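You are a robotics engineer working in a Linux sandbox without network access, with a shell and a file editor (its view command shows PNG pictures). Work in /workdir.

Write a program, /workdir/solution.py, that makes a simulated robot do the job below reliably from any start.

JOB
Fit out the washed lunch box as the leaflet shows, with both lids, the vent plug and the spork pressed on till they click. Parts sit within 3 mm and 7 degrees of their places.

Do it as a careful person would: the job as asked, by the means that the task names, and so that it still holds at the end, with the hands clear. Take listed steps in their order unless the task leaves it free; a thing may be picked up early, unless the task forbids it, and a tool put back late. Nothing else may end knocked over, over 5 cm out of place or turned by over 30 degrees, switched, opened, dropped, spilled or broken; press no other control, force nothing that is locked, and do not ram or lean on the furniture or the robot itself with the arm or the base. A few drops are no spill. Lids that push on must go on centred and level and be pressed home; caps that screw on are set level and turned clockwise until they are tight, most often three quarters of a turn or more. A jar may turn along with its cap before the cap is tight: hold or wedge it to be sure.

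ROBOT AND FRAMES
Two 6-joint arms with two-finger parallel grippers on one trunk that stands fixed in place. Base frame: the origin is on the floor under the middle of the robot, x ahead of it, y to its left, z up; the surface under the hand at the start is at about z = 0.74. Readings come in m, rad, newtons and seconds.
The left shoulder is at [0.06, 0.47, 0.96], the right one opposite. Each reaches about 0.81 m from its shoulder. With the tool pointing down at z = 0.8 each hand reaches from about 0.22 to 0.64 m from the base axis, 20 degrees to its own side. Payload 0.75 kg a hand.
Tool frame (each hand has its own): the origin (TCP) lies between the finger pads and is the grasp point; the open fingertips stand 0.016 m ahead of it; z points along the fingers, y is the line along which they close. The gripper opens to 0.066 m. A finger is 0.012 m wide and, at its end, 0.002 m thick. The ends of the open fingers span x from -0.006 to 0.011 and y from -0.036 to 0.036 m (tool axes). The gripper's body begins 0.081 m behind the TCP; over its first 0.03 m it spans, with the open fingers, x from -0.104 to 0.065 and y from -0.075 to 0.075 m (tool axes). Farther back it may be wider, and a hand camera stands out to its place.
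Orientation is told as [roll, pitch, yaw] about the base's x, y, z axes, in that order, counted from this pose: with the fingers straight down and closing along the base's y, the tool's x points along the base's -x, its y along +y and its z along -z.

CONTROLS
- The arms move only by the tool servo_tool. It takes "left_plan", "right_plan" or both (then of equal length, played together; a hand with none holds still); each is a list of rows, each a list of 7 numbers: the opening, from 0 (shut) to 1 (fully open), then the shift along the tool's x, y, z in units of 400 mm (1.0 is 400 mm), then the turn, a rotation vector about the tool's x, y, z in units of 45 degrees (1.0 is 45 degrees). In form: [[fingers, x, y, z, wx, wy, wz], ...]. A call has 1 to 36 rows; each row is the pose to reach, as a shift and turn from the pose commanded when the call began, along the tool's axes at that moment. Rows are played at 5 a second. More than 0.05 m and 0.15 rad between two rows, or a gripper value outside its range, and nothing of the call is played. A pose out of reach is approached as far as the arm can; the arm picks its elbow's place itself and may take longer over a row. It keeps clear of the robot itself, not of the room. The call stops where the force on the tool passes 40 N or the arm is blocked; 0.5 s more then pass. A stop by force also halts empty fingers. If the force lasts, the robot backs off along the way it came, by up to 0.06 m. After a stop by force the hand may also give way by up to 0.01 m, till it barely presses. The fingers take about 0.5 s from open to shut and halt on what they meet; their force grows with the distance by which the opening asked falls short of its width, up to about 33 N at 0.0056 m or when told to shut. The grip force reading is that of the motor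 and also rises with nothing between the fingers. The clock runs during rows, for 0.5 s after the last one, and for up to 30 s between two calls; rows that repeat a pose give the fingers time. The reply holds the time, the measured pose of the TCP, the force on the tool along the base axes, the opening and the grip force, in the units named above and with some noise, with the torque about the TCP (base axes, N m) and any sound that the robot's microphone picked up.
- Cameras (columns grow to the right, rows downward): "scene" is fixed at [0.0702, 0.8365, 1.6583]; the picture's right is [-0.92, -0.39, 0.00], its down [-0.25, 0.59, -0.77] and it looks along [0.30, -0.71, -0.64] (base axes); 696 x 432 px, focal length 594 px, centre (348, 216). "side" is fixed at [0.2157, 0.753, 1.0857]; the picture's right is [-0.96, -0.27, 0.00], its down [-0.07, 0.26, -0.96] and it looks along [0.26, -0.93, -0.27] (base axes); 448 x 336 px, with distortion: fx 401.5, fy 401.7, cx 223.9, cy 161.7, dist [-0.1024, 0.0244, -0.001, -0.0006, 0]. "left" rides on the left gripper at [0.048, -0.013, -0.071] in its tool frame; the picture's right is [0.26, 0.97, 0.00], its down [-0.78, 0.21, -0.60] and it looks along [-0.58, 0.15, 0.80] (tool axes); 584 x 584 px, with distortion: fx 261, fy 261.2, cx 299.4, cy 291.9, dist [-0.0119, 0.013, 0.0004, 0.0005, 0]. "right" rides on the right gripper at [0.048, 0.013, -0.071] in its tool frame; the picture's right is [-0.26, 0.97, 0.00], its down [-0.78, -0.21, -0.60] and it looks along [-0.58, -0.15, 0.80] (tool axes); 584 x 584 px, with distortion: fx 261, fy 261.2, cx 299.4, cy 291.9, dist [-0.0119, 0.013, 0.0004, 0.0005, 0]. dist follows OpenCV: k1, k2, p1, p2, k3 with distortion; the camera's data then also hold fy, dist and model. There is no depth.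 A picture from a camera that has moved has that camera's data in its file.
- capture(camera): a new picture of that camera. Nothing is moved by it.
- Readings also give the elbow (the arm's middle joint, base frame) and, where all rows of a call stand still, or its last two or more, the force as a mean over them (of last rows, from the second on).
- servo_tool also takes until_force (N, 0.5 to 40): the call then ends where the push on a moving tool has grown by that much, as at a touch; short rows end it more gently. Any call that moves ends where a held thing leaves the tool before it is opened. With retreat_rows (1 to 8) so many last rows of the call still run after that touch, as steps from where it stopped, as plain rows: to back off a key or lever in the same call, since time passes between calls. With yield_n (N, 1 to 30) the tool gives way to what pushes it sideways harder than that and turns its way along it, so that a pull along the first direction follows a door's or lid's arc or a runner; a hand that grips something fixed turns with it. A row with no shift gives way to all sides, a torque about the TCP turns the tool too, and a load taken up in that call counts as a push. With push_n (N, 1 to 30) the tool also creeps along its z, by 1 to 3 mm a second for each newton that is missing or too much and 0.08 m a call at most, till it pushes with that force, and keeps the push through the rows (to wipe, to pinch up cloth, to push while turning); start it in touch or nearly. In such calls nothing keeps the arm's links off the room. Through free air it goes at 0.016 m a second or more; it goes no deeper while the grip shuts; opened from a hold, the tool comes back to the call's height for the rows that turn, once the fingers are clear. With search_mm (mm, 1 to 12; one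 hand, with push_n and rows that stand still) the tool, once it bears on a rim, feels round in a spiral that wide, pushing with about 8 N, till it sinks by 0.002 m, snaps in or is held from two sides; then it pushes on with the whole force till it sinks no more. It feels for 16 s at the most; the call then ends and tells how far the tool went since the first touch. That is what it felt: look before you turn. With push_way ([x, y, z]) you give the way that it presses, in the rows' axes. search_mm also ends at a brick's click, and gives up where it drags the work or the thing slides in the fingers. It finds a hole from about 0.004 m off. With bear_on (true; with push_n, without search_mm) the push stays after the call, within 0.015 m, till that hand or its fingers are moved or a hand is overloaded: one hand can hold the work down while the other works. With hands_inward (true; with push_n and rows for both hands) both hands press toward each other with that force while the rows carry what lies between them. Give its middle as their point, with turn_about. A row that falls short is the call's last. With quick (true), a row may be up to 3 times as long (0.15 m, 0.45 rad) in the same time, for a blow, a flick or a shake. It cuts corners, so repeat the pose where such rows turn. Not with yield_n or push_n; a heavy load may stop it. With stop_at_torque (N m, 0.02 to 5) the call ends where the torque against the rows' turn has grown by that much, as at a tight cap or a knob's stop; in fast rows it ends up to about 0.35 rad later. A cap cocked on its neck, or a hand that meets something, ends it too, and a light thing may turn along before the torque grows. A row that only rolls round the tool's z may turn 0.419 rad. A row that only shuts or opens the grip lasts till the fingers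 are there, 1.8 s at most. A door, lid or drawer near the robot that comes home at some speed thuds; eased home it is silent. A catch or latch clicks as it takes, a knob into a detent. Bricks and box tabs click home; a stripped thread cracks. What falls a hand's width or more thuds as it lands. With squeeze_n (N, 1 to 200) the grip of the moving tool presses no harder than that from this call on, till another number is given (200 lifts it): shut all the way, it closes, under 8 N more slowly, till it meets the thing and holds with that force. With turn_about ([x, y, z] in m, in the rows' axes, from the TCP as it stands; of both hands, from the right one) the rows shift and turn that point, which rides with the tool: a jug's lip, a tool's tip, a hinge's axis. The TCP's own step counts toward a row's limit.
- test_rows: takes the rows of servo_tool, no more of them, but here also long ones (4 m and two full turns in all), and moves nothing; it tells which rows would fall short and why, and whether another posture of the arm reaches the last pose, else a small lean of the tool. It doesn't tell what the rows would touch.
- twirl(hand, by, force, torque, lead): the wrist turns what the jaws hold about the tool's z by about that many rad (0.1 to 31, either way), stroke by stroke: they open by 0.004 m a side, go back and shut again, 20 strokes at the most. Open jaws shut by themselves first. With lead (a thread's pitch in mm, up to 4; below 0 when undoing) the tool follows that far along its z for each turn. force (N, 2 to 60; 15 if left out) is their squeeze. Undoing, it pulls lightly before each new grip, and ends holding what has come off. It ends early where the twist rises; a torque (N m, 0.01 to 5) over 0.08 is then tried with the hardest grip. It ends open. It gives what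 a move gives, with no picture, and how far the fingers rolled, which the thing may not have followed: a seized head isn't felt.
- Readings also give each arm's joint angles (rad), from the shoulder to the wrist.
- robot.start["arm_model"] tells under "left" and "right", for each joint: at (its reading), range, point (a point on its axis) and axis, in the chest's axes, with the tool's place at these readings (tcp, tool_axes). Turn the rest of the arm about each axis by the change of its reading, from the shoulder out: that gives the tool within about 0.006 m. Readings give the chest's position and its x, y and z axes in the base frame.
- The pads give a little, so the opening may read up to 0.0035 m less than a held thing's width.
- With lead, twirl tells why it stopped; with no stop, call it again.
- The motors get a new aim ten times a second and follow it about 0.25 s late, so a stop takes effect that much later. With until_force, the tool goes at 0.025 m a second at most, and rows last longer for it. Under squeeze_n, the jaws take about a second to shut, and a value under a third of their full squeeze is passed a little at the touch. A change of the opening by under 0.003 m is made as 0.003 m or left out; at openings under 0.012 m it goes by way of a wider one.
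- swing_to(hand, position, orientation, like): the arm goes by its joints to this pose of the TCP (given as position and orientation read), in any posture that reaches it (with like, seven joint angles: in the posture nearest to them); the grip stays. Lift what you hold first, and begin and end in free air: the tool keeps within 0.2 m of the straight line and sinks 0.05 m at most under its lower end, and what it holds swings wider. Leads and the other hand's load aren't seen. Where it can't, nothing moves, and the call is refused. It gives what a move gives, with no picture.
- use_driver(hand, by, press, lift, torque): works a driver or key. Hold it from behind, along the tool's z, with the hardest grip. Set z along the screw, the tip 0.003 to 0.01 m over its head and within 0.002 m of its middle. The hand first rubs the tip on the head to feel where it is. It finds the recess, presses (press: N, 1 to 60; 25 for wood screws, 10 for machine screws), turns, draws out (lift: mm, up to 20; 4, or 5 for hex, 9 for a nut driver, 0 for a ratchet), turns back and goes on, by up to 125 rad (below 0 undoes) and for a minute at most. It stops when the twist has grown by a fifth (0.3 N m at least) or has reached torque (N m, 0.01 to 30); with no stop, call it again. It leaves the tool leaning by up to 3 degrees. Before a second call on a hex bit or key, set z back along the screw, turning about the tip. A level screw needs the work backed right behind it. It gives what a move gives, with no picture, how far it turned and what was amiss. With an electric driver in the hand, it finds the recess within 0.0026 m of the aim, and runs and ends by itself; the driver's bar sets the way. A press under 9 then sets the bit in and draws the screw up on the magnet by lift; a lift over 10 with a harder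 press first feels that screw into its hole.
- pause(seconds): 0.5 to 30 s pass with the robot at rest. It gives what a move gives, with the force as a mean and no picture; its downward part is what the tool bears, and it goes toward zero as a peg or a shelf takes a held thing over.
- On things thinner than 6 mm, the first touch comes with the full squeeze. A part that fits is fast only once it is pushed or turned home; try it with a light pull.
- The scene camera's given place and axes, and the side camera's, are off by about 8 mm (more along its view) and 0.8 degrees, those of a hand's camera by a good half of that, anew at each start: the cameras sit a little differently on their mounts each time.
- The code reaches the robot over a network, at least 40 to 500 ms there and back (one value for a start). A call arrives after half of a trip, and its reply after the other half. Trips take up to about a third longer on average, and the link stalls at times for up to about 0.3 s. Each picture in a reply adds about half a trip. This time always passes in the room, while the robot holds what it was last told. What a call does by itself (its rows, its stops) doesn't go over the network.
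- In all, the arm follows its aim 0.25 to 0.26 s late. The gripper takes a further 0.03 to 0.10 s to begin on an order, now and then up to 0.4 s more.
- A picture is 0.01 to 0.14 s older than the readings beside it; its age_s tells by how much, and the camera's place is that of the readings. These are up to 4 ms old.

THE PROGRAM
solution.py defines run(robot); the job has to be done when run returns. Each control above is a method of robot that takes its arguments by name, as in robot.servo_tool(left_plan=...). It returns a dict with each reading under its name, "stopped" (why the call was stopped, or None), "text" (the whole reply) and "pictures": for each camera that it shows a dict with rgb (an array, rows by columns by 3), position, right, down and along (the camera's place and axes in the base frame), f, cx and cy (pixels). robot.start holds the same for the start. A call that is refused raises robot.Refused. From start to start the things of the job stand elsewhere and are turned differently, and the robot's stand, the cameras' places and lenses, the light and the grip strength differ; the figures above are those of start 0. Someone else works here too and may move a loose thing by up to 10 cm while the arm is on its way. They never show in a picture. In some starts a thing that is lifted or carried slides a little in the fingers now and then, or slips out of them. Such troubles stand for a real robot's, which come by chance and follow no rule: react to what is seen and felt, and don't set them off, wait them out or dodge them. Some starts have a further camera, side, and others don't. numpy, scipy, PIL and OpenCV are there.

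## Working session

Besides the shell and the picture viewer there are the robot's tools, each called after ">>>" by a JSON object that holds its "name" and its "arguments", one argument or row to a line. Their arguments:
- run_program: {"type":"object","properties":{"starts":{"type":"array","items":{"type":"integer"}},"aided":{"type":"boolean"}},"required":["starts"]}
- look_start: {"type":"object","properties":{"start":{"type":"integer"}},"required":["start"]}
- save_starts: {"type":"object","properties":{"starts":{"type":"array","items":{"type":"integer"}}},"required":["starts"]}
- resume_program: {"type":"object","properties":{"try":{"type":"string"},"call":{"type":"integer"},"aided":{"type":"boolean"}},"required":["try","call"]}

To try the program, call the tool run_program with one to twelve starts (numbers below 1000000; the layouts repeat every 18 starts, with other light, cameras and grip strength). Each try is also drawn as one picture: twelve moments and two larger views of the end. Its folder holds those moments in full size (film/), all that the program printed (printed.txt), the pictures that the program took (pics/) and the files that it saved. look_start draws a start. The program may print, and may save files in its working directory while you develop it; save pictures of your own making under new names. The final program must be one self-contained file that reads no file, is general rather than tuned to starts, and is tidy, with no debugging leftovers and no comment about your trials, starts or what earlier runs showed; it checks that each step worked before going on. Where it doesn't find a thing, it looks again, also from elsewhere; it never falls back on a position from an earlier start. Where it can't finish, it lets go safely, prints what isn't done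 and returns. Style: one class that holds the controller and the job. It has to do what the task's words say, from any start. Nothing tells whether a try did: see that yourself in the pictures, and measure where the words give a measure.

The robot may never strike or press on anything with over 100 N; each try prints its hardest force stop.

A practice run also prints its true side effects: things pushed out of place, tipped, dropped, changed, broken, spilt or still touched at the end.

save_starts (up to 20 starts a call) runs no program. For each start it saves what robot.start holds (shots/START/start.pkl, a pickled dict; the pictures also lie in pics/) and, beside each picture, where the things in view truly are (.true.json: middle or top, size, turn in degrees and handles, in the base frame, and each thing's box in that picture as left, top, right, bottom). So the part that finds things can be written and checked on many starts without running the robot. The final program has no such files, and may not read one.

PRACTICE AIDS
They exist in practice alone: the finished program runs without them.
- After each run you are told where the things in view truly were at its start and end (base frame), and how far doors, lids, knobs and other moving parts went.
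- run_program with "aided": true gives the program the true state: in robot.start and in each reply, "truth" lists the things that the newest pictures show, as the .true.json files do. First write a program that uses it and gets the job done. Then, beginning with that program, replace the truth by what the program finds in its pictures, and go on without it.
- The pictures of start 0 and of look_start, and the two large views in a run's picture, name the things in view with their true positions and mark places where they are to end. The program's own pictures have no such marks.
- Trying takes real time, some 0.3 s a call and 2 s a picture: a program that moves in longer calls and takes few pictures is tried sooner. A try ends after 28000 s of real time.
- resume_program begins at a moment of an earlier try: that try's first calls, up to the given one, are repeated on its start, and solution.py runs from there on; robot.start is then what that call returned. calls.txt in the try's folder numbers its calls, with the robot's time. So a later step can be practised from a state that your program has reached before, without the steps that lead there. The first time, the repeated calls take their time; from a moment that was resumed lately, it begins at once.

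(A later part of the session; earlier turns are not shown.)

```bash
cd /workdir; cat src/c_core.py
```

```text
class LunchBoxJob:
    def __init__(self, robot):
        self.robot = robot
        self.reading = robot.start
        self.arms = {hand: self.new_arm(hand) for hand in HANDS}
        self.where = {}             # last known poses of the loose things
        self.feet = {}              # how high above the table they rest
        self.fitted = {}            # poses of the fitted parts in the box
        self.sightings = []         # poses of the box in the hand cameras, for the calibration
        self.snaps = 0              # clicks heard so far
        self.clicked = set()        # parts that were heard to click home
        self.leaflet = self.table_edge = self.rack_home = None

    def note(self, *words):  #dev
        print(f"[{len(self.robot.calls)}]", *(np.round(w / (ROW6 if len(w) == 6 else MM), 1) if isinstance(w, np.ndarray) else round(w, 2) if isinstance(w, float) else w for w in words))  #dev

    def new_arm(self, hand):
        """Errors are 6 joint offsets, a shift of the shoulder and 6 of the camera's mount."""
        pose = self.read_pose(hand)
        return SimpleNamespace(
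            aim=joints_of(hand, pose), adrift=True, goal=pose, opening=self.reading[hand + "_width"],
            held=None, grip=None, choice=None, in_view=0,
            mount=inv(pose) @ self.picture_pose(self.robot.start["pictures"][hand]),
            cast=np.ones(3, np.float32), errors=np.zeros(15), mount_seen=np.zeros(6), mount_weight=np.diag(1 / MOUNT_SPREAD))

    # ------------------------------------------------------------ readings and true poses

    def read_pose(self, hand):
        roll, pitch, yaw = self.reading[hand + "_orientation"]
        return frame(about(2, yaw) @ about(1, pitch) @ about(0, roll) @ DOWN, self.reading[hand + "_position"])

    @staticmethod
    def picture_pose(picture):
        u, _, v = np.linalg.svd(np.stack([picture["right"], picture["down"], picture["along"]], 1))
        return frame(u @ v, picture["position"])

    def true_pose(self, hand, joints, errors=None):
        errors = self.arms[hand].errors if errors is None else errors
        return frame(position=errors[6:9]) @ tool_pose(hand, joints + errors[:6])

    def joints_for(self, hand, pose):
        """The joint readings at which the tool truly has this pose."""
        errors = self.arms[hand].errors
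        return joints_of(hand, frame(position=-errors[6:9]) @ pose) - errors[:6]

    def joints(self, hand):
        return joints_of(hand, self.read_pose(hand))

    def tool(self, hand):
        return self.true_pose(hand, self.joints(hand))

    def camera(self, view):
        arm = self.arms[view.hand]
        return self.true_pose(view.hand, view.joints) @ arm.mount @ nudge(arm.errors[9:])

    def slack(self, hand, pose):
        """How far the joints stay from their limits; negative out of reach."""
        joints = self.joints_for(hand, pose)
        return np.minimum(joints - JOINT_LOW, JOINT_HIGH - joints).min(-1)

    # ------------------------------------------------------------ motion

    def play(self, hand, path, opening=None, **options):
        """Command a list of joint positions; tells whether it ran to its end."""
        arm = self.arms[hand]
        arm.opening = arm.opening if opening is None else opening
        for first in range(0, len(path), 36):
            batch = np.array(path[first:first + 36])
            rows = [[min(arm.opening / FULL_OPENING, 1.0), *(step_of(step) / ROW_UNITS).tolist()]
                    for step in inv(tool_pose(hand, arm.aim)) @ tool_pose(hand, batch)]
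            self.reading = self.robot.servo_tool(**{hand + "_plan": rows}, **options)
            self.snaps += self.reading["text"].count("snap")
            if "heard" in self.reading["text"]: self.note(self.reading["text"][self.reading["text"].index("heard"):])  #dev
            arm.aim = batch[-1]
            if self.reading["stopped"]:
                self.note("STOPPED", self.reading["stopped"])  #dev
                self.lose_aim(hand)
                if arm.held and "left the tool" in self.reading["stopped"]:
                    raise RuntimeError(f"the {arm.held} slipped out of the fingers")
                return False
        return True

    def lose_aim(self, hand):
        """After a stop the commanded pose can only be guessed."""
        arm, now = self.arms[hand], self.joints(hand)
        arm.aim, arm.goal, arm.adrift = now - self.lag(hand, now, 0), self.tool(hand), True

    def anchor(self, hand):
        """Make sure of the commanded pose by an absolute move to it."""
        aim = tool_pose(hand, self.arms[hand].aim)
        tilt = aim[:3, :3] @ DOWN
        orientation = [np.arctan2(tilt[2, 1], tilt[2, 2]), -np.arcsin(tilt[2, 0]), yaw_of(tilt)]
        self.reading = self.robot.swing_to(hand=hand, position=aim[:3, 3].tolist(),
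                                           orientation=[float(angle) for angle in orientation])
        self.arms[hand].adrift = False

    def follow(self, hand, waypoints, stride=0.04, **options):
        """Go through joint positions in rows that are short enough, and come to rest."""
        path = [self.arms[hand].aim]
        for waypoint in waypoints:
            line = tool_pose(hand, np.linspace(path[-1], waypoint, 9))
            steps = np.array([step_of(step) for step in inv(line[:-1]) @ line[1:]])
            rows = 8 * max(norm(steps[:, :3], axis=1).max() / stride, norm(steps[:, 3:], axis=1).max() / 0.135)
            path += list(np.linspace(path[-1], waypoint, int(rows) + 2)[1:])
        return self.play(hand, path[1:] + path[-1:], **options)

    @staticmethod
    def lag(hand, joints, direction):
        """How far the joints trail their aims when they move this way; most where they lift the arm."""
        lever = norm(tool_pose(hand, joints)[:2, 3] - SHOULDER[hand][:2])
        return (np.array([0, 0.003 + 0.035 * lever, 0.008, 0, 0.002, 0])
                - np.sign(direction) * np.array([0.002, 0.005 + 0.019 * lever, 0.005, 0.002, 0.002, 0.002]))

    def move(self, hand, *goals):
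        """Go by the joints through free air."""
        arm, waypoints = self.arms[hand], []
        last = self.joints(hand)
        lag = np.clip(last - arm.aim, self.lag(hand, last, 1), self.lag(hand, last, -1))
        for goal in goals:
            joints = self.joints_for(hand, goal)
            lag = lag + ramp(abs(joints - last), 0.002, 0.008) * (self.lag(hand, joints, joints - last) - lag)
            waypoints.append(joints - lag)
            last = joints
        arm.goal = goals[-1]
        if not self.follow(hand, waypoints) or norm(self.miss(hand)[:3]) > 0.045:
            self.lose_aim(hand)
            raise RuntimeError(f"the {hand} arm was held up on its way")
        if arm.adrift:
            self.anchor(hand)

    def rise(self, hand, height, steer=0):
        """Go straight up or down from where the tool is, taking up the joints' play first."""
        arm, now, tool = self.arms[hand], self.joints(hand), self.tool(hand)
        heights = np.linspace(0, height, 2 + int(abs(height) / 0.012))
        path = self.joints_for(hand, np.array([raised(tool, each) for each in heights]))
        way = np.sign(path[-1] - path[0]) * (abs(path[-1] - path[0]) > 0.002)
        play = way * np.maximum(way * (now - self.lag(hand, now, way) - arm.aim) - 0.002, 0)
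        return self.follow(hand, arm.aim + steer + play + path[int(abs(play).max() < 0.005):] - path[0])

    def relax(self, hand):
        """Stop pushing, and stay."""
        arm, now = self.arms[hand], self.joints(hand)
        arm.goal = self.tool(hand)
        self.follow(hand, [now - self.lag(hand, now, 0)])

    def working_point(self, hand):
        """The middle of the held thing's underside, or else of the fingertips, in the tool frame."""
        arm = self.arms[hand]
        return inv(arm.grip)[:3, 3] if arm.held else PAD

    def miss(self, hand):
        """Shift of the working point and turn that would bring the tool to its goal, in base axes."""
        goal, tool = self.arms[hand].goal, self.tool(hand)
        return np.r_[(goal - tool)[:3] @ np.r_[self.working_point(hand), 1], turn_of(goal[:3, :3] @ tool[:3, :3].T)]

    def steering(self, hand):
        """The step of the waist and the wrist, which have little play, that brings the tool over its goal."""
        weights = 1 / np.array([0.2 * MM, 0.2 * MM, np.inf, 0.8 * DEG, 0.8 * DEG, 0.2 * DEG])
        slopes = weights[:, None] * jacobian(hand, self.joints(hand), self.working_point(hand))
        miss = self.miss(hand)
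        step = np.linalg.solve(slopes.T @ slopes + np.diag(CORRECTION ** -2), slopes.T @ (weights * miss))
        return np.clip(step, -0.025, 0.025) * (0.6 + 0.4 * ramp(norm(miss[:2]), 1.5 * MM, 4 * MM))

    def lower(self, hand, goal, tolerance, stride=0.015):
        """Come down onto a goal from straight above, steering on the way; false if the tool is held up."""
        arm, resting, behind = self.arms[hand], False, 0.0
        arm.goal, free = goal, min(self.reading[hand + "_wrist_force"][2], 3)
        for _ in range(40):
            miss = self.miss(hand)
            height, off = -miss[2], max(norm(miss[:2]), 0.1 * abs(miss[5])) / tolerance
            if height > 0.002 and off < 1.3 + height / 0.006:
                step = min(stride, max(height - 0.006, 0.003), height - 0.0005)
                if not self.rise(hand, -step, self.steering(hand)):
                    return False
                short, force = step - height - self.miss(hand)[2], self.reading[hand + "_wrist_force"][2]
                resting, behind = False, max(0.0, 0.8 * behind + short)
                self.note("    down", self.miss(hand), self.reading[hand + "_wrist_force"])  #dev
                if behind > 0.008 or (behind > 0.0025 and force > free + 4):
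                    return False
                free = force if behind < 0.001 else free
            elif off > 1:
                now, step = self.joints(hand), self.steering(hand)
                step[1:3] = 0 if resting else (now - self.lag(hand, now, 0) - arm.aim)[1:3]
                self.follow(hand, [arm.aim + step])
                resting, tolerance = True, 1.08 * tolerance
            else:
                break
        self.note("  lowered", _, self.miss(hand))  #dev
        return True

    def approach(self, hand, goal, tolerance, stride=0.015):
        """Get over a goal through free air, and come down onto it."""
        self.arms[hand].goal = goal
        miss = self.miss(hand)
        if norm(miss[:2]) > 0.005 or norm(miss[3:]) > 2.5 * DEG or miss[2] > 0.003:
            self.move(hand, self.within_reach(hand, raised(goal, max(0.01, -miss[2]))))
        return self.lower(hand, goal, tolerance, stride)

    def set_opening(self, hand, opening, **options):
        self.play(hand, [self.arms[hand].aim] * 2, opening, **options)
        return self.reading[hand + "_width"]

    # ------------------------------------------------------------ pictures

    def look(self, hand):
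        """A white-balanced picture of the hand's camera, with the fingers masked."""
        picture = self.robot.capture(camera=hand)["pictures"][hand]
        return self.view_of(hand, picture, self.reading[hand + "_width"])

    def view_of(self, hand, picture, opening):
        image = picture["rgb"].astype(np.float32)
        grey = image[::4, ::4].reshape(-1, 3)
        grey = grey[(np.ptp(grey, axis=1) < 0.25 * grey.max(1)) & (grey.min(1) > 40) & (grey.max(1) < 230)]
        if len(grey) > 2500:
            self.arms[hand].cast = np.median(grey / grey.mean(1, keepdims=True), 0)
        image = cv2.GaussianBlur(image / self.arms[hand].cast, (0, 0), 0.7)
        view = SimpleNamespace(
            hand=hand, image=image, hsv=cv2.cvtColor(image, cv2.COLOR_RGB2HSV), maps={}, opening=opening,
            joints=joints_of(hand, self.picture_pose(picture) @ inv(self.arms[hand].mount)),
            focal=np.array([picture["f"], picture.get("fy", picture["f"])]),
            centre=np.array([picture["cx"], picture["cy"]]) - 0.5, distortion=picture.get("dist", np.zeros(5)))
        self.mask_fingers(view)
        return view

    def mask_fingers(self, view):
        arm = self.arms[view.hand]
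        seen_from = inv(arm.mount @ nudge(arm.errors[9:]))
        fingers = [apply(seen_from, finger(view.opening, side, part))
                   for side in (-1, 1) for part in ("end", "shank", "root")]
        view.fingers = cv2.dilate(self.paint(view, fingers), np.ones((7, 7), np.uint8))

    @staticmethod
    def project(view, points):
        """Pixels of points in the camera's frame."""
        x, y = np.moveaxis(points[..., :2] / np.maximum(points[..., 2:], 0.004), -1, 0)
        k1, k2, p1, p2, k3 = view.distortion
        square = np.minimum(x * x + y * y, 3)
        radial = 1 + square * (k1 + square * (k2 + square * k3))
        return view.centre + view.focal * np.stack([x * radial + 2 * p1 * x * y + p2 * (square + 2 * x * x),
                                                    y * radial + 2 * p2 * x * y + p1 * (square + 2 * y * y)], -1)

    def ground(self, view, pixels, height):
        """Where the rays of these pixels meet a level plane."""
        camera = self.camera(view)
        rays = np.c_[(pixels - view.centre) / view.focal, np.ones(len(pixels))]
        for _ in range(2):
            rays[:, :2] += (pixels - self.project(view, rays)) / view.focal
        rays = rays @ camera[:3, :3].T
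        return camera[:3, 3] + rays * ((height - camera[2, 3]) / np.minimum(rays[:, 2:], -0.05))

    def paint(self, view, lumps):
        """Mask of convex point sets in the camera's frame."""
        mask = np.zeros(view.image.shape[:2], np.uint8)
        for points in lumps:
            corners = np.round(8 * self.project(view, points)).astype(np.int32)
            cv2.fillConvexPoly(mask, cv2.convexHull(corners), 1, shift=3)
        return mask

    @staticmethod
    def sample(image, pixels):
        pixels = pixels.astype(np.float32).reshape(len(pixels), -1, 2)
        return cv2.remap(image, pixels, None, cv2.INTER_LINEAR, borderMode=cv2.BORDER_REPLICATE)

    @staticmethod
    def colour_map(view, colour, lenient=False):
        """How well each pixel has this colour, from 0 to 1; lenient takes in shaded and blurred pixels."""
        if (colour, lenient) not in view.maps:
            hue, saturation, value = cv2.split(view.hsv)
            if colour == "white":
                around = cv2.morphologyEx(value, cv2.MORPH_OPEN, np.ones((13, 13), np.uint8))
                match = ramp(saturation, 0.33, 0.23) * (1 if lenient else ramp(value / (around + 5), 1.1, 1.4))
            else:
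                middle, tolerance, pale, full = COLOURS[colour]
                more, less = (12, 0.7) if lenient else (0, 1)
                match = (ramp(abs((hue - middle + 180) % 360 - 180) - more, 1.3 * tolerance, 0.7 * tolerance)
                         * ramp(saturation, less * pale, less * full) * ramp(saturation * value, 4, 9))
            view.maps[colour, lenient] = match.astype(np.float32)
        return view.maps[colour, lenient]

    # ------------------------------------------------------------ fitting shapes to pictures

    def outline(self, view, points, seen_from):
        """Points every few pixels along a convex piece's outline, their pixels and outward normals."""
        local = apply(seen_from, points)
        hull = cv2.convexHull(np.float32(1000 * local[:, :2] / np.maximum(local[:, 2:], 0.004)), returnPoints=False)
        corners = points[np.r_[hull[:, 0], hull[0]]]
        length = norm(np.diff(np.clip(self.project(view, apply(seen_from, corners)), -600, 1200), axis=0), axis=1)
        marks = np.r_[0, np.cumsum(length)]
        along = np.arange(1.5, marks[-1], 3.0)
        index = np.searchsorted(marks, along) - 1
        edge = corners[index + 1] - corners[index]
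        spots = corners[index] + edge * ((along - marks[index]) / length[index])[:, None]
        pixels = self.project(view, apply(seen_from, spots))
        tangent = self.project(view, apply(seen_from, spots + 0.01 * edge)) - pixels
        normals = tangent[:, ::-1] * (1, -1) / (norm(tangent, axis=1, keepdims=True) + 1e-12)
        inside = ((pixels > 5) & (pixels < np.array(view.image.shape[1::-1]) - 6)).all(1)
        inside &= apply(seen_from, spots)[:, 2] > 0.01
        return spots[inside], pixels[inside], normals[inside]

    def scene(self):
        """Poses of all things, the held ones too."""
        held = {arm.held: self.tool(hand) @ inv(arm.grip) for hand, arm in self.arms.items() if arm.held}
        things = {**self.where, **held}
        return {**things, **{name: things["box"] @ pose for name, pose in self.fitted.items()}}

    @staticmethod
    def hidden(eye, points, scene):
        """Which points lie behind a solid; a solid does not hide its own surface."""
        behind = np.zeros(len(points), bool)
        for name, pose in scene.items():
            low, high = SHAPES[name].opaque[:, None, 0] - MM, SHAPES[name].opaque[:, None, 1] + MM
            start, ends = apply(inv(pose), eye[None]), apply(inv(pose), points)
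            near, far = (low - start) / (ends - start + 1e-12), (high - start) / (ends - start + 1e-12)
            enters, leaves = np.minimum(near, far).max(-1), np.maximum(near, far).min(-1)
            behind |= ((enters < leaves) & (leaves > 0) & (leaves < 1)).any(0)
        return behind

    def find_edges(self, view, pixels, normals, colour, reach):
        """How far along each normal the colour ends, to a fraction of a pixel; nan where it does not."""
        steps = np.arange(-reach - 3, reach + 3.1, 0.5)
        line = pixels[:, None] + normals[:, None] * steps[:, None]
        profile, offsets, rows = self.sample(view.image, line), steps[6:-6], np.arange(len(pixels))
        closeness = np.exp(-0.5 * (offsets / reach) ** 2)

        def drop(values):
            return values[:, 4:-8] - values[:, 8:-4]

        if colour in COLOURS:
            match = sum(self.sample(self.colour_map(view, colour, lenient), line) for lenient in (False, True))
            score, least = (match[:, 1:-11] + match[:, 3:-9] - match[:, 9:-3] - match[:, 11:-1]) / 2, 0.35
            best = np.argmax(score * closeness, 1)
            contrast = profile[rows, best + 1] - profile[rows, best + 11]
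            slope = drop(np.einsum("nkc,nc->nk", profile, contrast - contrast.mean(1, keepdims=True)))
        else:
            shade = profile.mean(-1) + 15
            slope, least = -drop(shade) / shade[:, 6:-6], 0.06
            if colour == "white":
                slope = np.max([-slope, 0.6 * slope, -drop(self.sample(view.hsv[..., 1].copy(), line))], 0)
            elif colour == "tint":
                slope, least = drop(profile @ (-1, 0.5, 0.5) / shade), 0.012
            score, best = slope, np.argmax(slope * closeness, 1)
        peak = np.argmax(np.where(abs(offsets - offsets[best, None]) < 1.6, slope, -np.inf), 1)
        peak = np.clip(peak, 1, len(offsets) - 2)
        before, top, after = (slope[rows, peak + k] for k in (-1, 0, 1))
        offset = offsets[peak] + 0.5 * np.clip(0.5 * (before - after) / np.minimum(before - 2 * top + after, -1e-9), -1, 1)
        return np.where(score[rows, best] > least, offset, np.nan)

    def match(self, view, pieces, pose, reach, scene):
        """Visible outline points of the pieces, the edges found for them, their normals and pieces.
        A thing of the scene that has no pose is the one that is being fitted."""
        camera, scene = self.camera(view), {name: pose if own is None else own for name, own in scene.items()}
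        seen_from, found = inv(camera) @ pose, [np.zeros((0, 8))]
        lumps = [apply(seen_from, piece.points) for piece in pieces if not piece.hole]
        body = self.paint(view, lumps).astype(np.float32)
        for number, piece in enumerate(pieces):
            spots, pixels, normals = self.outline(view, piece.points, seen_from)
            if not piece.colour or not len(spots):
                continue
            clear = ~self.hidden(camera[:3, 3], apply(pose, spots), scene)
            if piece.colour != "dark":
                clear &= self.sample(view.fingers, pixels)[:, 0] == 0
            if not piece.hole:
                clear &= self.sample(body, pixels + 2.5 * normals)[:, 0] < 0.5
            spots, pixels, normals = spots[clear], pixels[clear], normals[clear] * (-1 if piece.hole else 1)
            if len(spots):
                edges = pixels + normals * self.find_edges(view, pixels, normals, piece.colour, reach)[:, None]
                found.append(np.c_[spots, edges, normals, np.full(len(spots), number)])
        return np.split(np.vstack(found), [3, 5, 7], axis=1)

    def fit_pieces(self, view, pieces, pose, spread, scene, pivot=None, reaches=(8, 4, 2.5, 2.5)):
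        """Refine a pose on the picture's edges. Spread is how far it may be off along and about the
        pivot's axes; a seventh unknown is how far the colour bleeds over the outline. Support is the
        share of the visible outline that agrees with the result."""
        pivot = pose if pivot is None else pivot
        seen_from, inner = inv(self.camera(view)) @ pivot, inv(pivot) @ pose
        step, spread = np.zeros(7), np.r_[spread, BLEEDING]
        for reach in reaches:
            spots, edges, normals, numbers = self.match(view, pieces, pivot @ nudge(step[:6]) @ inner, reach, scene)
            for _ in range(4):
                steps = step + 1e-6 * np.eye(8, 7, -1)
                trials = np.array([seen_from @ nudge(each[:6]) @ inner for each in steps])
                misses = ((self.project(view, apply(trials, spots)) - edges) * normals).sum(-1) + steps[:, 6:]
                miss, slopes = np.nan_to_num(misses[0], nan=99), np.nan_to_num(misses[1:] - misses[0]) / 1e-6
                weight = 1 / (1 + (miss / max(0.7, reach / 3)) ** 2) ** 2
                weight /= 0.25 * max(1, weight.sum() / 60)
                information = slopes * weight @ slopes.T + np.diag(spread ** -2)
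                step = step - np.linalg.solve(information, slopes @ (weight * miss) + step / spread ** 2)
        agrees, covariance = abs(miss) < 1.1, inv(information)[:6, :6]
        return SimpleNamespace(pose=pivot @ nudge(step[:6]) @ inner, step=step[:6], covariance=covariance,
                               doubt=np.sqrt(np.diag(covariance)), count=int(agrees.sum()),
                               support=agrees.sum() / (len(miss) + 2), agrees=agrees,
                               numbers=numbers[:, 0], edges=edges, bleed=step[6],  #dev
                               )

    def fit(self, view, name, pose, spread=STANDING, **options):
        return self.fit_pieces(view, SHAPES[name].pieces, pose, spread, {**self.scene(), name: None}, **options)

    def slide_over(self, view, name, pose, radius):
        """Shift a thing's silhouette over the picture; returns the best score and pose."""
        seen_from, pieces = inv(self.camera(view)) @ pose, SHAPES[name].pieces
        colour = pieces[0].colour
        lumps = [apply(seen_from, piece.points) for piece in pieces if not piece.hole and piece.colour == colour]
        body = self.paint(view, lumps)
        x, y, width, height = cv2.boundingRect(cv2.dilate(body, np.ones((9, 9), np.uint8)))
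        if body.sum() < 30:
            return 0, pose
        holes = [apply(seen_from, piece.points) for piece in pieces if piece.hole]
        body = (body & ~self.paint(view, holes))[y:y + height, x:x + width]
        template = (1.7 * body - 0.7 * cv2.dilate(body, np.ones((7, 7), np.uint8))).astype(np.float32)
        middle = apply(seen_from, pieces[0].points.mean(0, keepdims=True))
        pad = int(np.clip(radius * view.focal[0] / max(middle[0, 2], 0.03), 3, 80))
        evidence = np.pad((2 * ramp(self.colour_map(view, colour), 0.1, 0.6) - 1) * (1 - view.fingers), pad)
        scores = cv2.matchTemplate(evidence[y:y + height + 2 * pad, x:x + width + 2 * pad], template, cv2.TM_CCORR)
        _, score, _, corner = cv2.minMaxLoc(scores)
        pixel = self.project(view, middle)
        start, end = self.ground(view, np.vstack([pixel, pixel + np.array(corner) - pad]),
                                 pose[2, 3] + pieces[0].points[:, 2].mean())
        return score / abs(template).sum(), frame(position=end - start) @ pose

    def search(self, view, name, pose, radius, yaws=(0,), spread=STANDING):
        """Fit a thing that may be off by this radius and by these turns."""
        guesses = [self.slide_over(view, name, pose @ frame(about(2, yaw)), radius) for yaw in yaws]
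        best = self.slide_over(view, name, max(guesses, key=lambda guess: guess[0])[1], radius / 3)[1]
        return max((self.fit(view, name, guess, spread) for guess in (pose, best)), key=lambda fit: fit.count)

    # ------------------------------------------------------------ calibration

    def calibrate_camera(self, views):
        """Tell where the camera sits on its mount from the outlines of the open fingers."""
        arm, opening = self.arms[views[0].hand], views[0].opening
        view = SimpleNamespace(**{**vars(views[0]), "image": np.mean([view.image for view in views], 0)})
        ends = [lump("dark", finger(opening, side, "end")) for side in (-1, 1)]
        shanks = [lump(None, finger(opening, side, "shank")) for side in (-1, 1)]
        seen_from, camera = inv(arm.mount), self.camera(view)
        spots, _, normals = map(np.vstack, zip(*(self.outline(view, end.points, seen_from) for end in ends)))
        spots, normals = spots[spots[:, 2] > -0.018][::2], normals[spots[:, 2] > -0.018][::2]
        shifts = np.mgrid[-8:9, -8:9, -18:19:2].reshape(3, -1).T * MM
        pixels, shade = self.project(view, apply(seen_from, spots) - shifts[:, None]), view.image.mean(-1)
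        contrast = self.sample(shade, pixels + 2.5 * normals) - self.sample(shade, pixels - 2.5 * normals)
        tool = camera @ frame(position=-shifts[np.clip(contrast, -20, 20).mean(1).argmax()]) @ seen_from
        fit = self.fit_pieces(view, ends + shanks, tool, MOUNT_SPREAD, {}, pivot=camera, reaches=(4, 3, 2.5))
        if fit.support > 0.55:
            arm.mount_weight = np.linalg.cholesky(inv(fit.covariance + np.diag(MOUNT_FLOOR ** 2))).T
            arm.mount_seen = arm.errors[9:] = step_of(seen_from @ inv(fit.pose) @ camera)
        for view in views:
            self.mask_fingers(view)

    def note_box(self, view, fit):
        """Keep a good sighting of the box on the table for the calibration."""
        if fit.support > 0.6 and fit.count > 80:
            self.sightings.append(SimpleNamespace(
                hand=view.hand, joints=view.joints, box=inv(self.camera(view)) @ fit.pose,
                doubt=np.hypot(2 * fit.doubt, SIGHTING_FLOOR)))

    def calibrate(self):
        """Find the arms' errors: in every sighting the box stands level on the table, and from one
        sighting to the next it stays where it is, unless somebody has moved it."""
        seen = self.sightings
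        if not seen:
            return
        joints, boxes, doubt = (np.array([getattr(s, key) for s in seen]) for key in ("joints", "box", "doubt"))
        link_doubt = np.hypot(doubt[1:], doubt[:-1])[:, [0, 1, 5]]

        def misses(scaled):
            poses, priors = np.zeros_like(boxes), []
            for hand, errors in zip(HANDS, scaled.reshape(2, -1) * ERROR_SPREAD):
                arm, own = self.arms[hand], np.array([s.hand == hand for s in seen])
                poses[own] = self.true_pose(hand, joints[own], errors) @ arm.mount @ nudge(errors[9:]) @ boxes[own]
                priors += [errors[:9] / ERROR_SPREAD[:9], arm.mount_weight @ (errors[9:] - arm.mount_seen)]
            unlevel = np.c_[poses[:, 2, 3] - TABLE, poses[:, 2, 1], poses[:, 2, 0]] / doubt[:, 2:5]
            moves = inv(poses[:-1]) @ poses[1:]
            moved = np.c_[moves[:, :2, 3], np.sin(2 * yaw_of(moves)) / 2] / link_doubt
            data = np.vstack([unlevel, moved])
            size = norm(data, axis=1, keepdims=True) / softness + 1e-9
            return np.concatenate([(data * np.sqrt(np.log1p(size ** 2)) / size).ravel()] + priors)

        scaled = np.concatenate([self.arms[hand].errors / ERROR_SPREAD for hand in HANDS])
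        for softness in (10, 2):
            scaled = least_squares(misses, scaled, max_nfev=12).x
        for hand, errors in zip(HANDS, scaled.reshape(2, -1) * ERROR_SPREAD):
            self.arms[hand].errors = errors
```

```bash
cd /workdir; cat src/d_survey.py src/e_plan.py
```

```text
    # ------------------------------------------------------------ finding things

    def discover(self, view, name, spread=STANDING):
        """The best fit of a thing anywhere in the picture, or None."""
        model, found = SHAPES[name], []
        mask = np.uint8(self.colour_map(view, model.pieces[0].colour) > 0.5) & (1 - view.fingers)
        _, _, stats, middles = cv2.connectedComponentsWithStats(
            cv2.morphologyEx(mask, cv2.MORPH_CLOSE, np.ones((3, 3), np.uint8)))
        points = model.pieces[0].points
        for foot in (self.fitted[name][2, 3],) if name in self.fitted else FEET.get(name, (0,)):
            spots = self.ground(view, middles, TABLE + foot + points[:, 2].mean())
            scale = view.focal[0] / norm(spots - self.camera(view)[:3, 3], axis=1)
            extent = stats[:, 2:4].max(1) / scale / norm(np.ptp(points, axis=0))
            likely = ((extent > 0.3) & (extent < 1.7) & (stats[:, 4] > 25)
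                      & (spots[:, :2] > WORKSPACE[0]).all(1) & (spots[:, :2] < WORKSPACE[1]).all(1))
            for index in sorted(np.flatnonzero(likely[1:]) + 1, key=lambda k: -stats[k, 4])[:6]:
                for flip in (0, np.pi) if model.symmetry == 360 else (0,):
                    pose = level(*spots[index, :2], TABLE + foot, flip)
                    pose = pose @ frame(position=-points.mean(0) * (1, 1, 0))
                    yaws = np.arange(-90, 90, 10) * DEG if model.symmetry else (0,)
                    fit = self.search(view, name, pose, 0.01 + 0.25 * model.size.max(), yaws, spread)
                    if self.credible(name, fit) and self.stands_free(name, fit.pose):
                        found.append(fit)
        return max(found, key=lambda fit: fit.count * fit.support, default=None)

    @staticmethod
    def credible(name, fit):
        return fit.support > 0.55 and fit.count >= (40 if SHAPES[name].size.max() > 0.1 else 12)

    def stands_free(self, name, pose):
        """Rules out the leaflet's pictures, and the box's ring in place of the pot."""
        if self.leaflet is not None and apply(inv(self.leaflet), pose[None, :3, 3])[0, 0] > 0:
            return False
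        return name != "pot" or "box" not in self.where or (
            abs(apply(inv(self.where["box"]), pose[None, :3, 3])[0, :2]) > (0.095, 0.06)).any()

    def find_step(self, views, near, far):
        """The straight line across the table, between near and far, behind which it gets brighter."""
        x, y = np.arange(near, far, 0.002), np.arange(-0.4, 0.35, 0.01)
        points = np.stack(np.broadcast_arrays(x[:, None], y, TABLE), -1)
        shades = []
        for view in views:
            pixels = self.project(view, apply(inv(self.camera(view)), points))
            shade = np.log(self.sample(view.hsv[..., 2].copy(), pixels) + 5)
            unseen = ((pixels < 0) | (pixels > view.image.shape[1::-1])).any(-1) | (self.sample(view.fingers, pixels) > 0)
            shade[unseen] = np.nan
            shades.append(np.clip(shade[4:] - shade[:-4], -0.6, 0.6))
        rise = np.float32(np.nansum(shades, 0) / np.maximum(np.isfinite(shades).sum(0), 1))
        yaws = np.arange(-20, 20.1, 0.5) * DEG
        rows = np.arange(len(rise))[:, None, None] - np.tan(yaws)[:, None] * y / 0.002
        lines = self.sample(rise, np.stack(np.broadcast_arrays(np.arange(len(y)), rows), -1)).reshape(rows.shape)
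        row, turned = np.unravel_index(np.maximum(lines - 0.15, 0).sum(-1).argmax(), rows.shape[:2])
        return level(x[row + 2], 0, TABLE, yaws[turned])

    def viewpoint(self, hand, target, distance, roll=0.0, lean=0.0):
        """A pose from which the camera has the target above the fingers in its picture."""
        toward = np.arctan2(*(target - SHOULDER[hand])[1::-1])
        rolls, leans = np.mgrid[-150:151:15, -10:61:5].reshape(2, -1) * DEG
        poses = (frame(pointing(toward + rolls, leans, toward), target)
                 @ frame(position=(0.14 * distance - 0.048, 0, 0.071 - distance)))
        cost = abs(leans - lean) + 0.4 * abs(rolls - roll) + 30 * np.maximum(0, SAFE_HEIGHT - poses[:, 2, 3])
        cost += 10 * (self.slack(hand, poses) < 0.02) + 10 * (self.gap_to_leaflet(poses) < 0.02)
        return poses[cost.argmin()]

    def gap_to_leaflet(self, poses):
        if self.leaflet is None:
            return np.ones(poses.shape[:-2])
        points = apply(inv(self.leaflet) @ poses, GRIPPER_BODY)
        return (LEAFLET_SLOPE * points[..., 2] - points[..., 0]).min(-1)

    def look_at(self, hand, target, distance, **options):
        self.travel(hand, self.viewpoint(hand, np.asarray(target), distance, **options))
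        return self.look(hand)

    def make_way(self, hand):
        """Park the other hand."""
        other = HANDS[hand == "left"]
        if norm(self.arms[other].goal[:3, 3] - PARKED[other][:3, 3]) > 0.02:
            self.transfer(other, PARKED[other])

    def travel(self, hand, goal):
        self.make_way(hand)
        self.transfer(hand, goal)

    def transfer(self, hand, goal):
        """Go to a pose over the top of everything."""
        start = self.arms[hand].goal
        poses = [raised(pose, SAFE_HEIGHT - pose[2, 3]) for pose in (start, goal) if pose[2, 3] < SAFE_HEIGHT - 0.005]
        self.move(hand, *(self.within_reach(hand, pose) for pose in poses + [goal]))

    def within_reach(self, hand, pose):
        """The pose, drawn toward the shoulder or pushed away from it as far as the joints demand."""
        inward = (SHOULDER[hand] - pose[:3, 3]) * (1, 1, 0)
        shares = np.outer(np.linspace(0, 0.25, 51), (1, -1)).ravel()
        poses = frame(position=np.outer(shares, inward)) @ pose
        return poses[np.argmax(self.slack(hand, poses) > 0)]

    def free_hands(self):
        return [hand for hand in HANDS if not self.arms[hand].held]

    def overview(self, hand, roll=0, lean=15):
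        """Pictures of the hand's half of the table."""
        side = np.sign(SHOULDER[hand][1])
        for x, y, own_roll in ((0.35, 0.32, 30), (0.54, 0.3, 15), (0.54, 0.06, 30), (0.35, 0.06, 45)):
            yield self.look_at(hand, (x, side * y, TABLE), 0.36, roll=side * (own_roll + roll) * DEG, lean=lean * DEG)

    def sweep(self, spot=None):
        """Pictures of a spot, and then of the whole table from ever other sides."""
        hands = self.free_hands()
        if spot is not None:
            hands.sort(key=lambda hand: norm(spot - SHOULDER[hand]))
            for roll in (0, 100, -100):
                yield self.look_at(hands[0], spot, 0.3, roll=roll * DEG)
        for roll, lean in ((0, 15), (-120, 0), (100, 30)):
            for hand in hands:
                yield from self.overview(hand, roll, lean)

    def survey(self):
        """Calibrate both arms on the box, and find everything on the table."""
        views = []
        for hand in HANDS:
            self.transfer(hand, PARKED[hand])
            self.set_opening(hand, FULL_OPENING)
        for hand in HANDS[::-1]:
            views += self.overview(hand)
            self.calibrate_camera(views[-4:])
        for view in views:
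            self.sight_box(view)
        if "box" not in self.where and not any(self.sight_box(view) for view in self.sweep()):
            raise RuntimeError("the box is not to be found")
        close = []
        for hand in HANDS:
            for roll, lean, distance in CALIBRATION_VIEWS:
                close.append(self.look_at(hand, self.where["box"][:3, 3] + (0, 0, 0.03), distance,
                                          roll=roll * DEG, lean=lean * DEG))
                self.sight_box(close[-1])
        self.table_edge = self.find_step(views + close, 0.1, 0.34)
        self.leaflet = self.find_step(views + close, 0.56, 0.82)
        for name in (*SEATS, "rack"):
            fits = [fit for fit in (self.discover(view, name) for view in views) if fit]
            if fits:
                self.record(name, max(fits, key=lambda fit: fit.count * fit.support).pose)
        for name in SEATS:
            if name not in self.where:
                self.locate(name)

    def record(self, name, pose):
        """Note where a thing was found; a fitted one tells where the box is."""
        if name in self.fitted:
            self.where["box"] = pose @ inv(self.fitted[name])
        else:
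            self.where[name] = pose
            self.feet[name] = min(FEET.get(name, (0,)), key=lambda z: abs(TABLE + z - pose[2, 3]))

    def sight_box(self, view):
        fit = self.search(view, "box", self.where["box"], 0.04, spread=LOOSE) if "box" in self.where else None
        if fit:
            flipped = self.fit(view, "box", fit.pose @ frame(about(2, np.pi)), LOOSE, reaches=(3, 2.5))
            fit = flipped if flipped.count > fit.count + 8 else fit
        if not fit or not self.credible("box", fit):
            fit = self.discover(view, "box", LOOSE)
        if fit:
            seen = inv(self.camera(view)) @ fit.pose
            self.note_box(view, fit)
            self.calibrate()
            self.where["box"] = flatten(self.camera(view) @ seen, TABLE)
        return fit is not None

    def inspect(self, name):
        """Look at a thing from close by, and tell its ends apart."""
        target = self.scene()[name][:3, 3]
        hand = min(self.free_hands(), key=lambda hand: norm(target - SHOULDER[hand]))
        view = self.look_at(hand, target + (0, 0, 0.02), 0.1 + 0.55 * max(SHAPES[name].size.max(), 0.09))
        if not self.track(view, name, 0.03):
            return False
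        if name in SEATS and name not in self.fitted:
            self.turned_round(view, name)
        return True

    def locate(self, name):
        """Make sure where a thing is; search for it if it is not where it was last seen."""
        last = self.scene().get(name)
        if last is not None and self.inspect(name):
            return
        for view in self.sweep(None if last is None else last[:3, 3]):
            fit = self.discover(view, name)
            if fit:
                self.record(name, fit.pose)
                if self.inspect(name):
                    return
        raise RuntimeError(f"the {name} is not to be found")

    # ------------------------------------------------------------ planning

    def clearance(self, poses, opening, scene):
        """How far the gripper stays from the things when it comes down to these poses."""
        points, room = gripper(opening)
        least = (apply(poses, points)[..., 2] - room).min(-1) - TABLE + 0.002
        for name, pose in scene.items():
            if norm(poses[..., :2, 3] - pose[:2, 3], axis=-1).min() > 0.28:
                continue
            local = np.float32(apply(inv(pose) @ poses, points))
            for low, high in SHAPES[name].solids:
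                radius = 0 if SHAPES[name].symmetry else high[0]
                x, y = (abs(local[..., k] - (low[k] + high[k]) / 2) - (high[k] - low[k]) / 2 + radius for k in (0, 1))
                beside = np.hypot(np.maximum(x, 0), np.maximum(y, 0)) + np.minimum(np.maximum(x, y), 0) - radius
                least = np.minimum(least, (np.maximum(beside, local[..., 2] - high[2]) - room).min(-1))
        return least

    def crowding(self, poses, opening, scene):
        gap = self.clearance(poses, opening, scene)
        return np.where(gap > 0.5 * MM, 3 * ramp(gap, 6 * MM, 0) ** 2, np.inf)

    def strain(self, hand, poses, lift):
        """Cost of tool poses, and of lifting from them: a stretched arm and a leaning tool are clumsy."""
        errors = self.arms[hand].errors
        wrist = poses[..., :3, 3] - WRIST_TO_TOOL * poses[..., :3, 2] - SHOULDER[hand] - errors[6:9]
        stretch = np.maximum(norm(wrist, axis=-1), norm(wrist + (0, 0, lift), axis=-1))
        cost = (np.maximum(stretch - 0.56, 0) / 0.015) ** 2 + (1 + poses[..., 2, 2]) * 12
        return np.where(stretch < 0.6, cost, np.inf)

    def access(self, hand, tools, lift, opening, scene):
        """Cost of coming down to these tool poses."""
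        cost = self.strain(hand, tools, lift)
        near = np.isfinite(cost)
        if near.any():
            tools = tools[near]
            joints = self.joints_for(hand, np.array([tools, raised(tools, lift)]))
            free = ((joints > JOINT_LOW) & (joints < JOINT_HIGH)).all((0, 2)) & (self.gap_to_leaflet(tools) > 0.012)
            cost[near] += np.where(free, 0.08 * joints[0, :, 5] ** 2 + self.crowding(tools, opening, scene), np.inf)
        return cost

    def others(self, name):
        return {other: pose for other, pose in self.scene().items() if other != name}

    @staticmethod
    def grips_at(name, pose):
        """Tool poses of each grip on each of a thing's equal turns."""
        return (pose @ SHAPES[name].turns)[:, None] @ HANDLING[name].grips

    def holder(self, name):
        return next((hand for hand in HANDS if self.arms[hand].held == name), None)

    def pick_cost(self, hand, name):
        arm, how, tools = self.arms[hand], HANDLING[name], self.grips_at(name, self.scene()[name])
        if not arm.held and not self.holder(name):
            return self.access(hand, tools, LIFT, how.width + how.gap, self.others(name))
        cost = np.full(tools.shape[:2], np.inf)
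        if arm.held == name:
            cost[0, arm.choice] = 0
        return cost

    def put_cost(self, hand, name, target, lift):
        how = HANDLING[name]
        return self.access(hand, self.grips_at(name, target), lift, how.width + how.release, self.others(name))

    def plan(self, name, target, lift, picks):
        """The best way to take a thing to the target with one grip, or None."""
        plans = []
        for hand, pick in picks.items():
            if np.isfinite(pick).any():
                put = self.put_cost(hand, name, target, lift)
                costs = pick.min(0) + put.min(0)
                best, turns = costs.argmin(), SHAPES[name].turns
                plans.append(SimpleNamespace(
                    hand=hand, cost=costs[best], choice=best, grip=HANDLING[name].grips[best],
                    source=self.scene()[name] @ turns[pick[:, best].argmin()], turn=turns[put[:, best].argmin()]))
        return min((plan for plan in plans if np.isfinite(plan.cost)), key=lambda plan: plan.cost, default=None)

    def plan_fitting(self, name):
        place = SEATS[name]
        return self.plan(name, raised(self.seat_pose(name), place.drop), place.stops[0] - place.drop, self.picks(name))

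    def picks(self, name):
        return {hand: self.pick_cost(hand, name) for hand in HANDS}

    def seat_pose(self, name, box=None):
        """Where a part belongs, with the box where it is or at these poses."""
        host = SEATS[name].host
        if host == "box":
            return (self.where["box"] if box is None else box) @ SEATS[name].pose
        return (self.scene()[host] if box is None else self.seat_pose(host, box)) @ SEATS[name].pose

    @staticmethod
    def apart(name, poses, other, pose):
        """Gap between the footprints of two things, at least."""
        offset = inv(pose) @ poses
        turned, shift = offset[..., :2, :2], offset[..., :2, 3]
        own, theirs = SHAPES[name].size[:2] / 2, SHAPES[other].size[:2] / 2
        along_theirs = abs(shift) - theirs - (abs(turned) @ own if SHAPES[name].symmetry else own)
        along_own = (abs(np.einsum("...ij,...i->...j", turned, shift)) - own
                     - (theirs @ abs(turned) if SHAPES[other].symmetry else theirs))
        return np.maximum(along_theirs, along_own).max(-1)

    def table_spots(self, name, pitch, half_width, yaws):
        """Poses at which a thing stands well on the table and short of the leaflet."""
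        x, y, yaw = (values.ravel() for values in np.meshgrid(
            np.arange(0.24, 0.6, pitch), np.arange(-half_width, half_width, pitch), yaws))
        poses = level(x, y, TABLE, yaw)
        corners = grid((-500, 500), (-500, 500), 0) * SHAPES[name].size
        return poses[(apply(inv(self.table_edge) @ poses, corners)[..., 0].min(-1) > 0.012)
                     & (apply(inv(self.leaflet) @ poses, corners)[..., 0].max(-1) < -0.03)]

    def reach_cost(self, hand, name, poses, lift, crowding=0):
        """Cost of each grip at each of many poses, by the arm's reach alone."""
        grips = SHAPES[name].turns[:, None] @ HANDLING[name].grips
        return (self.strain(hand, poses[:, None, None] @ grips, lift) + crowding).min(1)

    def fitting_cost(self, name, boxes):
        """Cost of fitting a part with the box at each of these poses; a small part may be put down on the way."""
        order = list(SEATS)
        home = level(0, 0)
        scene = {"box": home, **{part: self.seat_pose(part, home) for part in order[:order.index(name)]}}
        tools = self.grips_at(name, raised(self.seat_pose(name, home), SEATS[name].drop))
        crowding = self.crowding(tools, HANDLING[name].width + HANDLING[name].release, scene)
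        picks = np.array([pick.min(0) for pick in self.picks(name).values()])[:, None]
        puts = np.array([self.reach_cost(hand, name, self.seat_pose(name, boxes), SEATS[name].stops[0], crowding)
                         for hand in HANDS])
        detour = 4 + min(picks.min(), 10) if name in SMALL_PARTS else 30
        return np.minimum((picks + puts).min((0, 2)), np.minimum(detour + puts.min((0, 2)), 60))

    def rehearse(self, box, in_the_way):
        """Cost of the rest of the job with the box at this pose, with all obstacles and joint limits."""
        future, cost = copy(self), 0
        future.where = {name: pose for name, pose in {**self.where, "box": box}.items() if name not in in_the_way}
        future.fitted = dict(self.fitted)
        for name in (name for name in SEATS if name not in self.fitted):
            place, seat = SEATS[name], future.seat_pose(name)
            puts = np.array([future.put_cost(hand, name, raised(seat, place.drop), place.stops[0] - place.drop).min(0)
                             for hand in HANDS])
            picks = np.zeros_like(puts) if name in in_the_way else np.array([pick.min(0) for pick in future.picks(name).values()])
            detour = 4 + picks.min() + puts.min() if name in SMALL_PARTS else np.inf
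            cost += min((picks + puts).min(), detour, 60)
            future.fitted[name] = inv(box) @ seat
            future.where.pop(name, None)
        return cost

    def work_place(self):
        """Where the box should stand for the arms to reach what is left to do, and the parts in the way."""
        boxes = self.table_spots("box", 0.012, 0.13, np.arange(0, 360, 15) * DEG)
        boxes = np.concatenate([[self.where["box"]], boxes[boxes[:, 0, 3] < 0.5]])
        blocks = {name: self.apart("box", boxes, name, pose) < ROOM.get(name, 0.025)
                  for name, pose in self.where.items() if name != "box"}
        picks = self.picks("box")
        moving = 3 + sum(np.where(block, 4 if name in SMALL_PARTS else np.inf, 0) for name, block in blocks.items())
        moving[0] = 0
        free = np.flatnonzero(np.isfinite(moving))
        cost = moving[free] + sum(self.fitting_cost(name, boxes[free]) for name in SEATS if name not in self.fitted)
        cost[1:] += np.min([(pick.min(0) + self.reach_cost(hand, "box", boxes[free[1:]], LIFT)).min(1)
                            for hand, pick in picks.items()], 0) / 2
        rehearsed = {}
        while len(rehearsed) < 30 and free[cost.argmin()] not in rehearsed:
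            index = free[cost.argmin()]
            in_the_way = [name for name, block in blocks.items() if index and block[index]]
            plan = self.plan("box", boxes[index], LIFT, picks) if index else SimpleNamespace(cost=0)
            exact = moving[index] + plan.cost / 2 + self.rehearse(boxes[index], in_the_way) if plan else 500
            offsets = inv(boxes[index]) @ boxes[free]
            alike = (norm(offsets[:, :2, 3], axis=1) < 0.03) & (abs(yaw_of(offsets)) < 5 * DEG)
            cost[alike] = np.maximum(cost[alike], exact + 0.01 * (free[alike] != index))
            rehearsed[index] = exact, boxes[index] if index else None, in_the_way
        return min(rehearsed.values(), key=lambda entry: entry[0])[1:]

    def resting_place(self, name, box):
        """A free spot to which a small part can be taken, and from which it can be fitted."""
        yaws = np.arange(0, 180, 30) * DEG if SHAPES[name].symmetry else (0,)
        spots = self.table_spots(name, 0.02, 0.34, yaws)
        scene = list(self.others(name).items()) + [("box", box)]
        gap = np.min([self.apart(name, spots, other, pose) for other, pose in scene], 0)
        spots, cost = spots[gap > 0.028], 3 * ramp(gap[gap > 0.028], 0.06, 0.028)
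        picks, seat = self.picks(name), self.seat_pose(name, box)[None]
        rests = {hand: self.reach_cost(hand, name, spots, LIFT) for hand in HANDS}
        cost += np.min([(picks[hand].min(0) + rests[hand]).min(1) for hand in HANDS], 0)
        tidy = 10 * ramp(-HANDLING[name].grips[:, 2, 2], np.cos(15 * DEG), np.cos(40 * DEG))
        onward = [(rests[hand] + tidy + self.reach_cost(hand, name, seat, SEATS[name].stops[0])).min(1) for hand in HANDS]
        cost += np.minimum(np.min(onward, 0), 20) + 3 * norm(spots[:, :2, 3] - self.scene()[name][:2, 3], axis=1)
        for spot in spots[np.argsort(cost)[:20]]:
            plan = self.plan(name, spot, LIFT, picks)
            if plan:
                return spot, plan
        return None, None

    def rack_cost(self, shift):
        """Cost of taking the dividers out of the rack if it were shifted so."""
        racked = {name: shift @ self.where[name] for name in DIVIDERS if name in self.where}
        scene, cost = {**self.scene(), **racked, "rack": shift @ self.where["rack"]}, 0
        for name, pose in racked.items():
            how, others = HANDLING[name], {other: scene[other] for other in scene if other != name}
            cost += min(40, *(self.access(hand, self.grips_at(name, pose), LIFT, how.width + how.gap, others).min()
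                              for hand in HANDS))
        return cost

    def plan_towing(self):
        """How to draw the rack a little nearer by one of its dividers, or None if that gains nothing."""
        plans, still = [], self.rack_cost(np.eye(4))
        around = {name: pose for name, pose in self.where.items() if name not in (*DIVIDERS, "rack")}
        name = min((name for name in DIVIDERS if name in self.where), key=lambda name: self.where[name][0, 3])
        pose, how = self.where[name], HANDLING[name]
        tilts = np.arange(-8, 9, 2) * DEG
        tools = (self.grips_at(name, pose).reshape(-1, 1, 4, 4) @ frame(position=PAD) @ frame(about(0, tilts))
                 @ frame(position=-PAD))
        picks = {hand: (self.access(hand, tools, LIFT, how.width + how.gap, self.others(name)) + 400 * tilts ** 2).ravel()
                 for hand in self.free_hands()}
        tools = tools.reshape(-1, 4, 4)
        for way, yaw in np.mgrid[-40:41:10, -21:22:7].reshape(2, -1).T * (MM, DEG):
            shift = pose @ level(0, way, 0, yaw) @ inv(pose)
            rack = shift @ self.where["rack"]
            offset = inv(self.rack_home) @ rack
            if (norm(offset[:2, 3]) > 0.042 or abs(yaw_of(offset)) > 22 * DEG or rack[0, 3] > self.where["rack"][0, 3]
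                    or any(self.apart("rack", rack, other, place) < 0.008 for other, place in around.items())):
                continue
            gain = still - self.rack_cost(shift) - 20 * abs(way) - 2 * abs(yaw)
            for hand, pick in picks.items() if gain > 3 else ():
                costs = pick + self.access(hand, shift @ tools, LIFT, how.width + how.gap, around)
                plans.append(SimpleNamespace(hand=hand, name=name, grip=inv(pose) @ tools[costs.argmin()],
                                             way=way, yaw=yaw, cost=0.2 * costs.min() - gain))
        return min((plan for plan in plans if plan.cost < 0), key=lambda plan: plan.cost, default=None)
```

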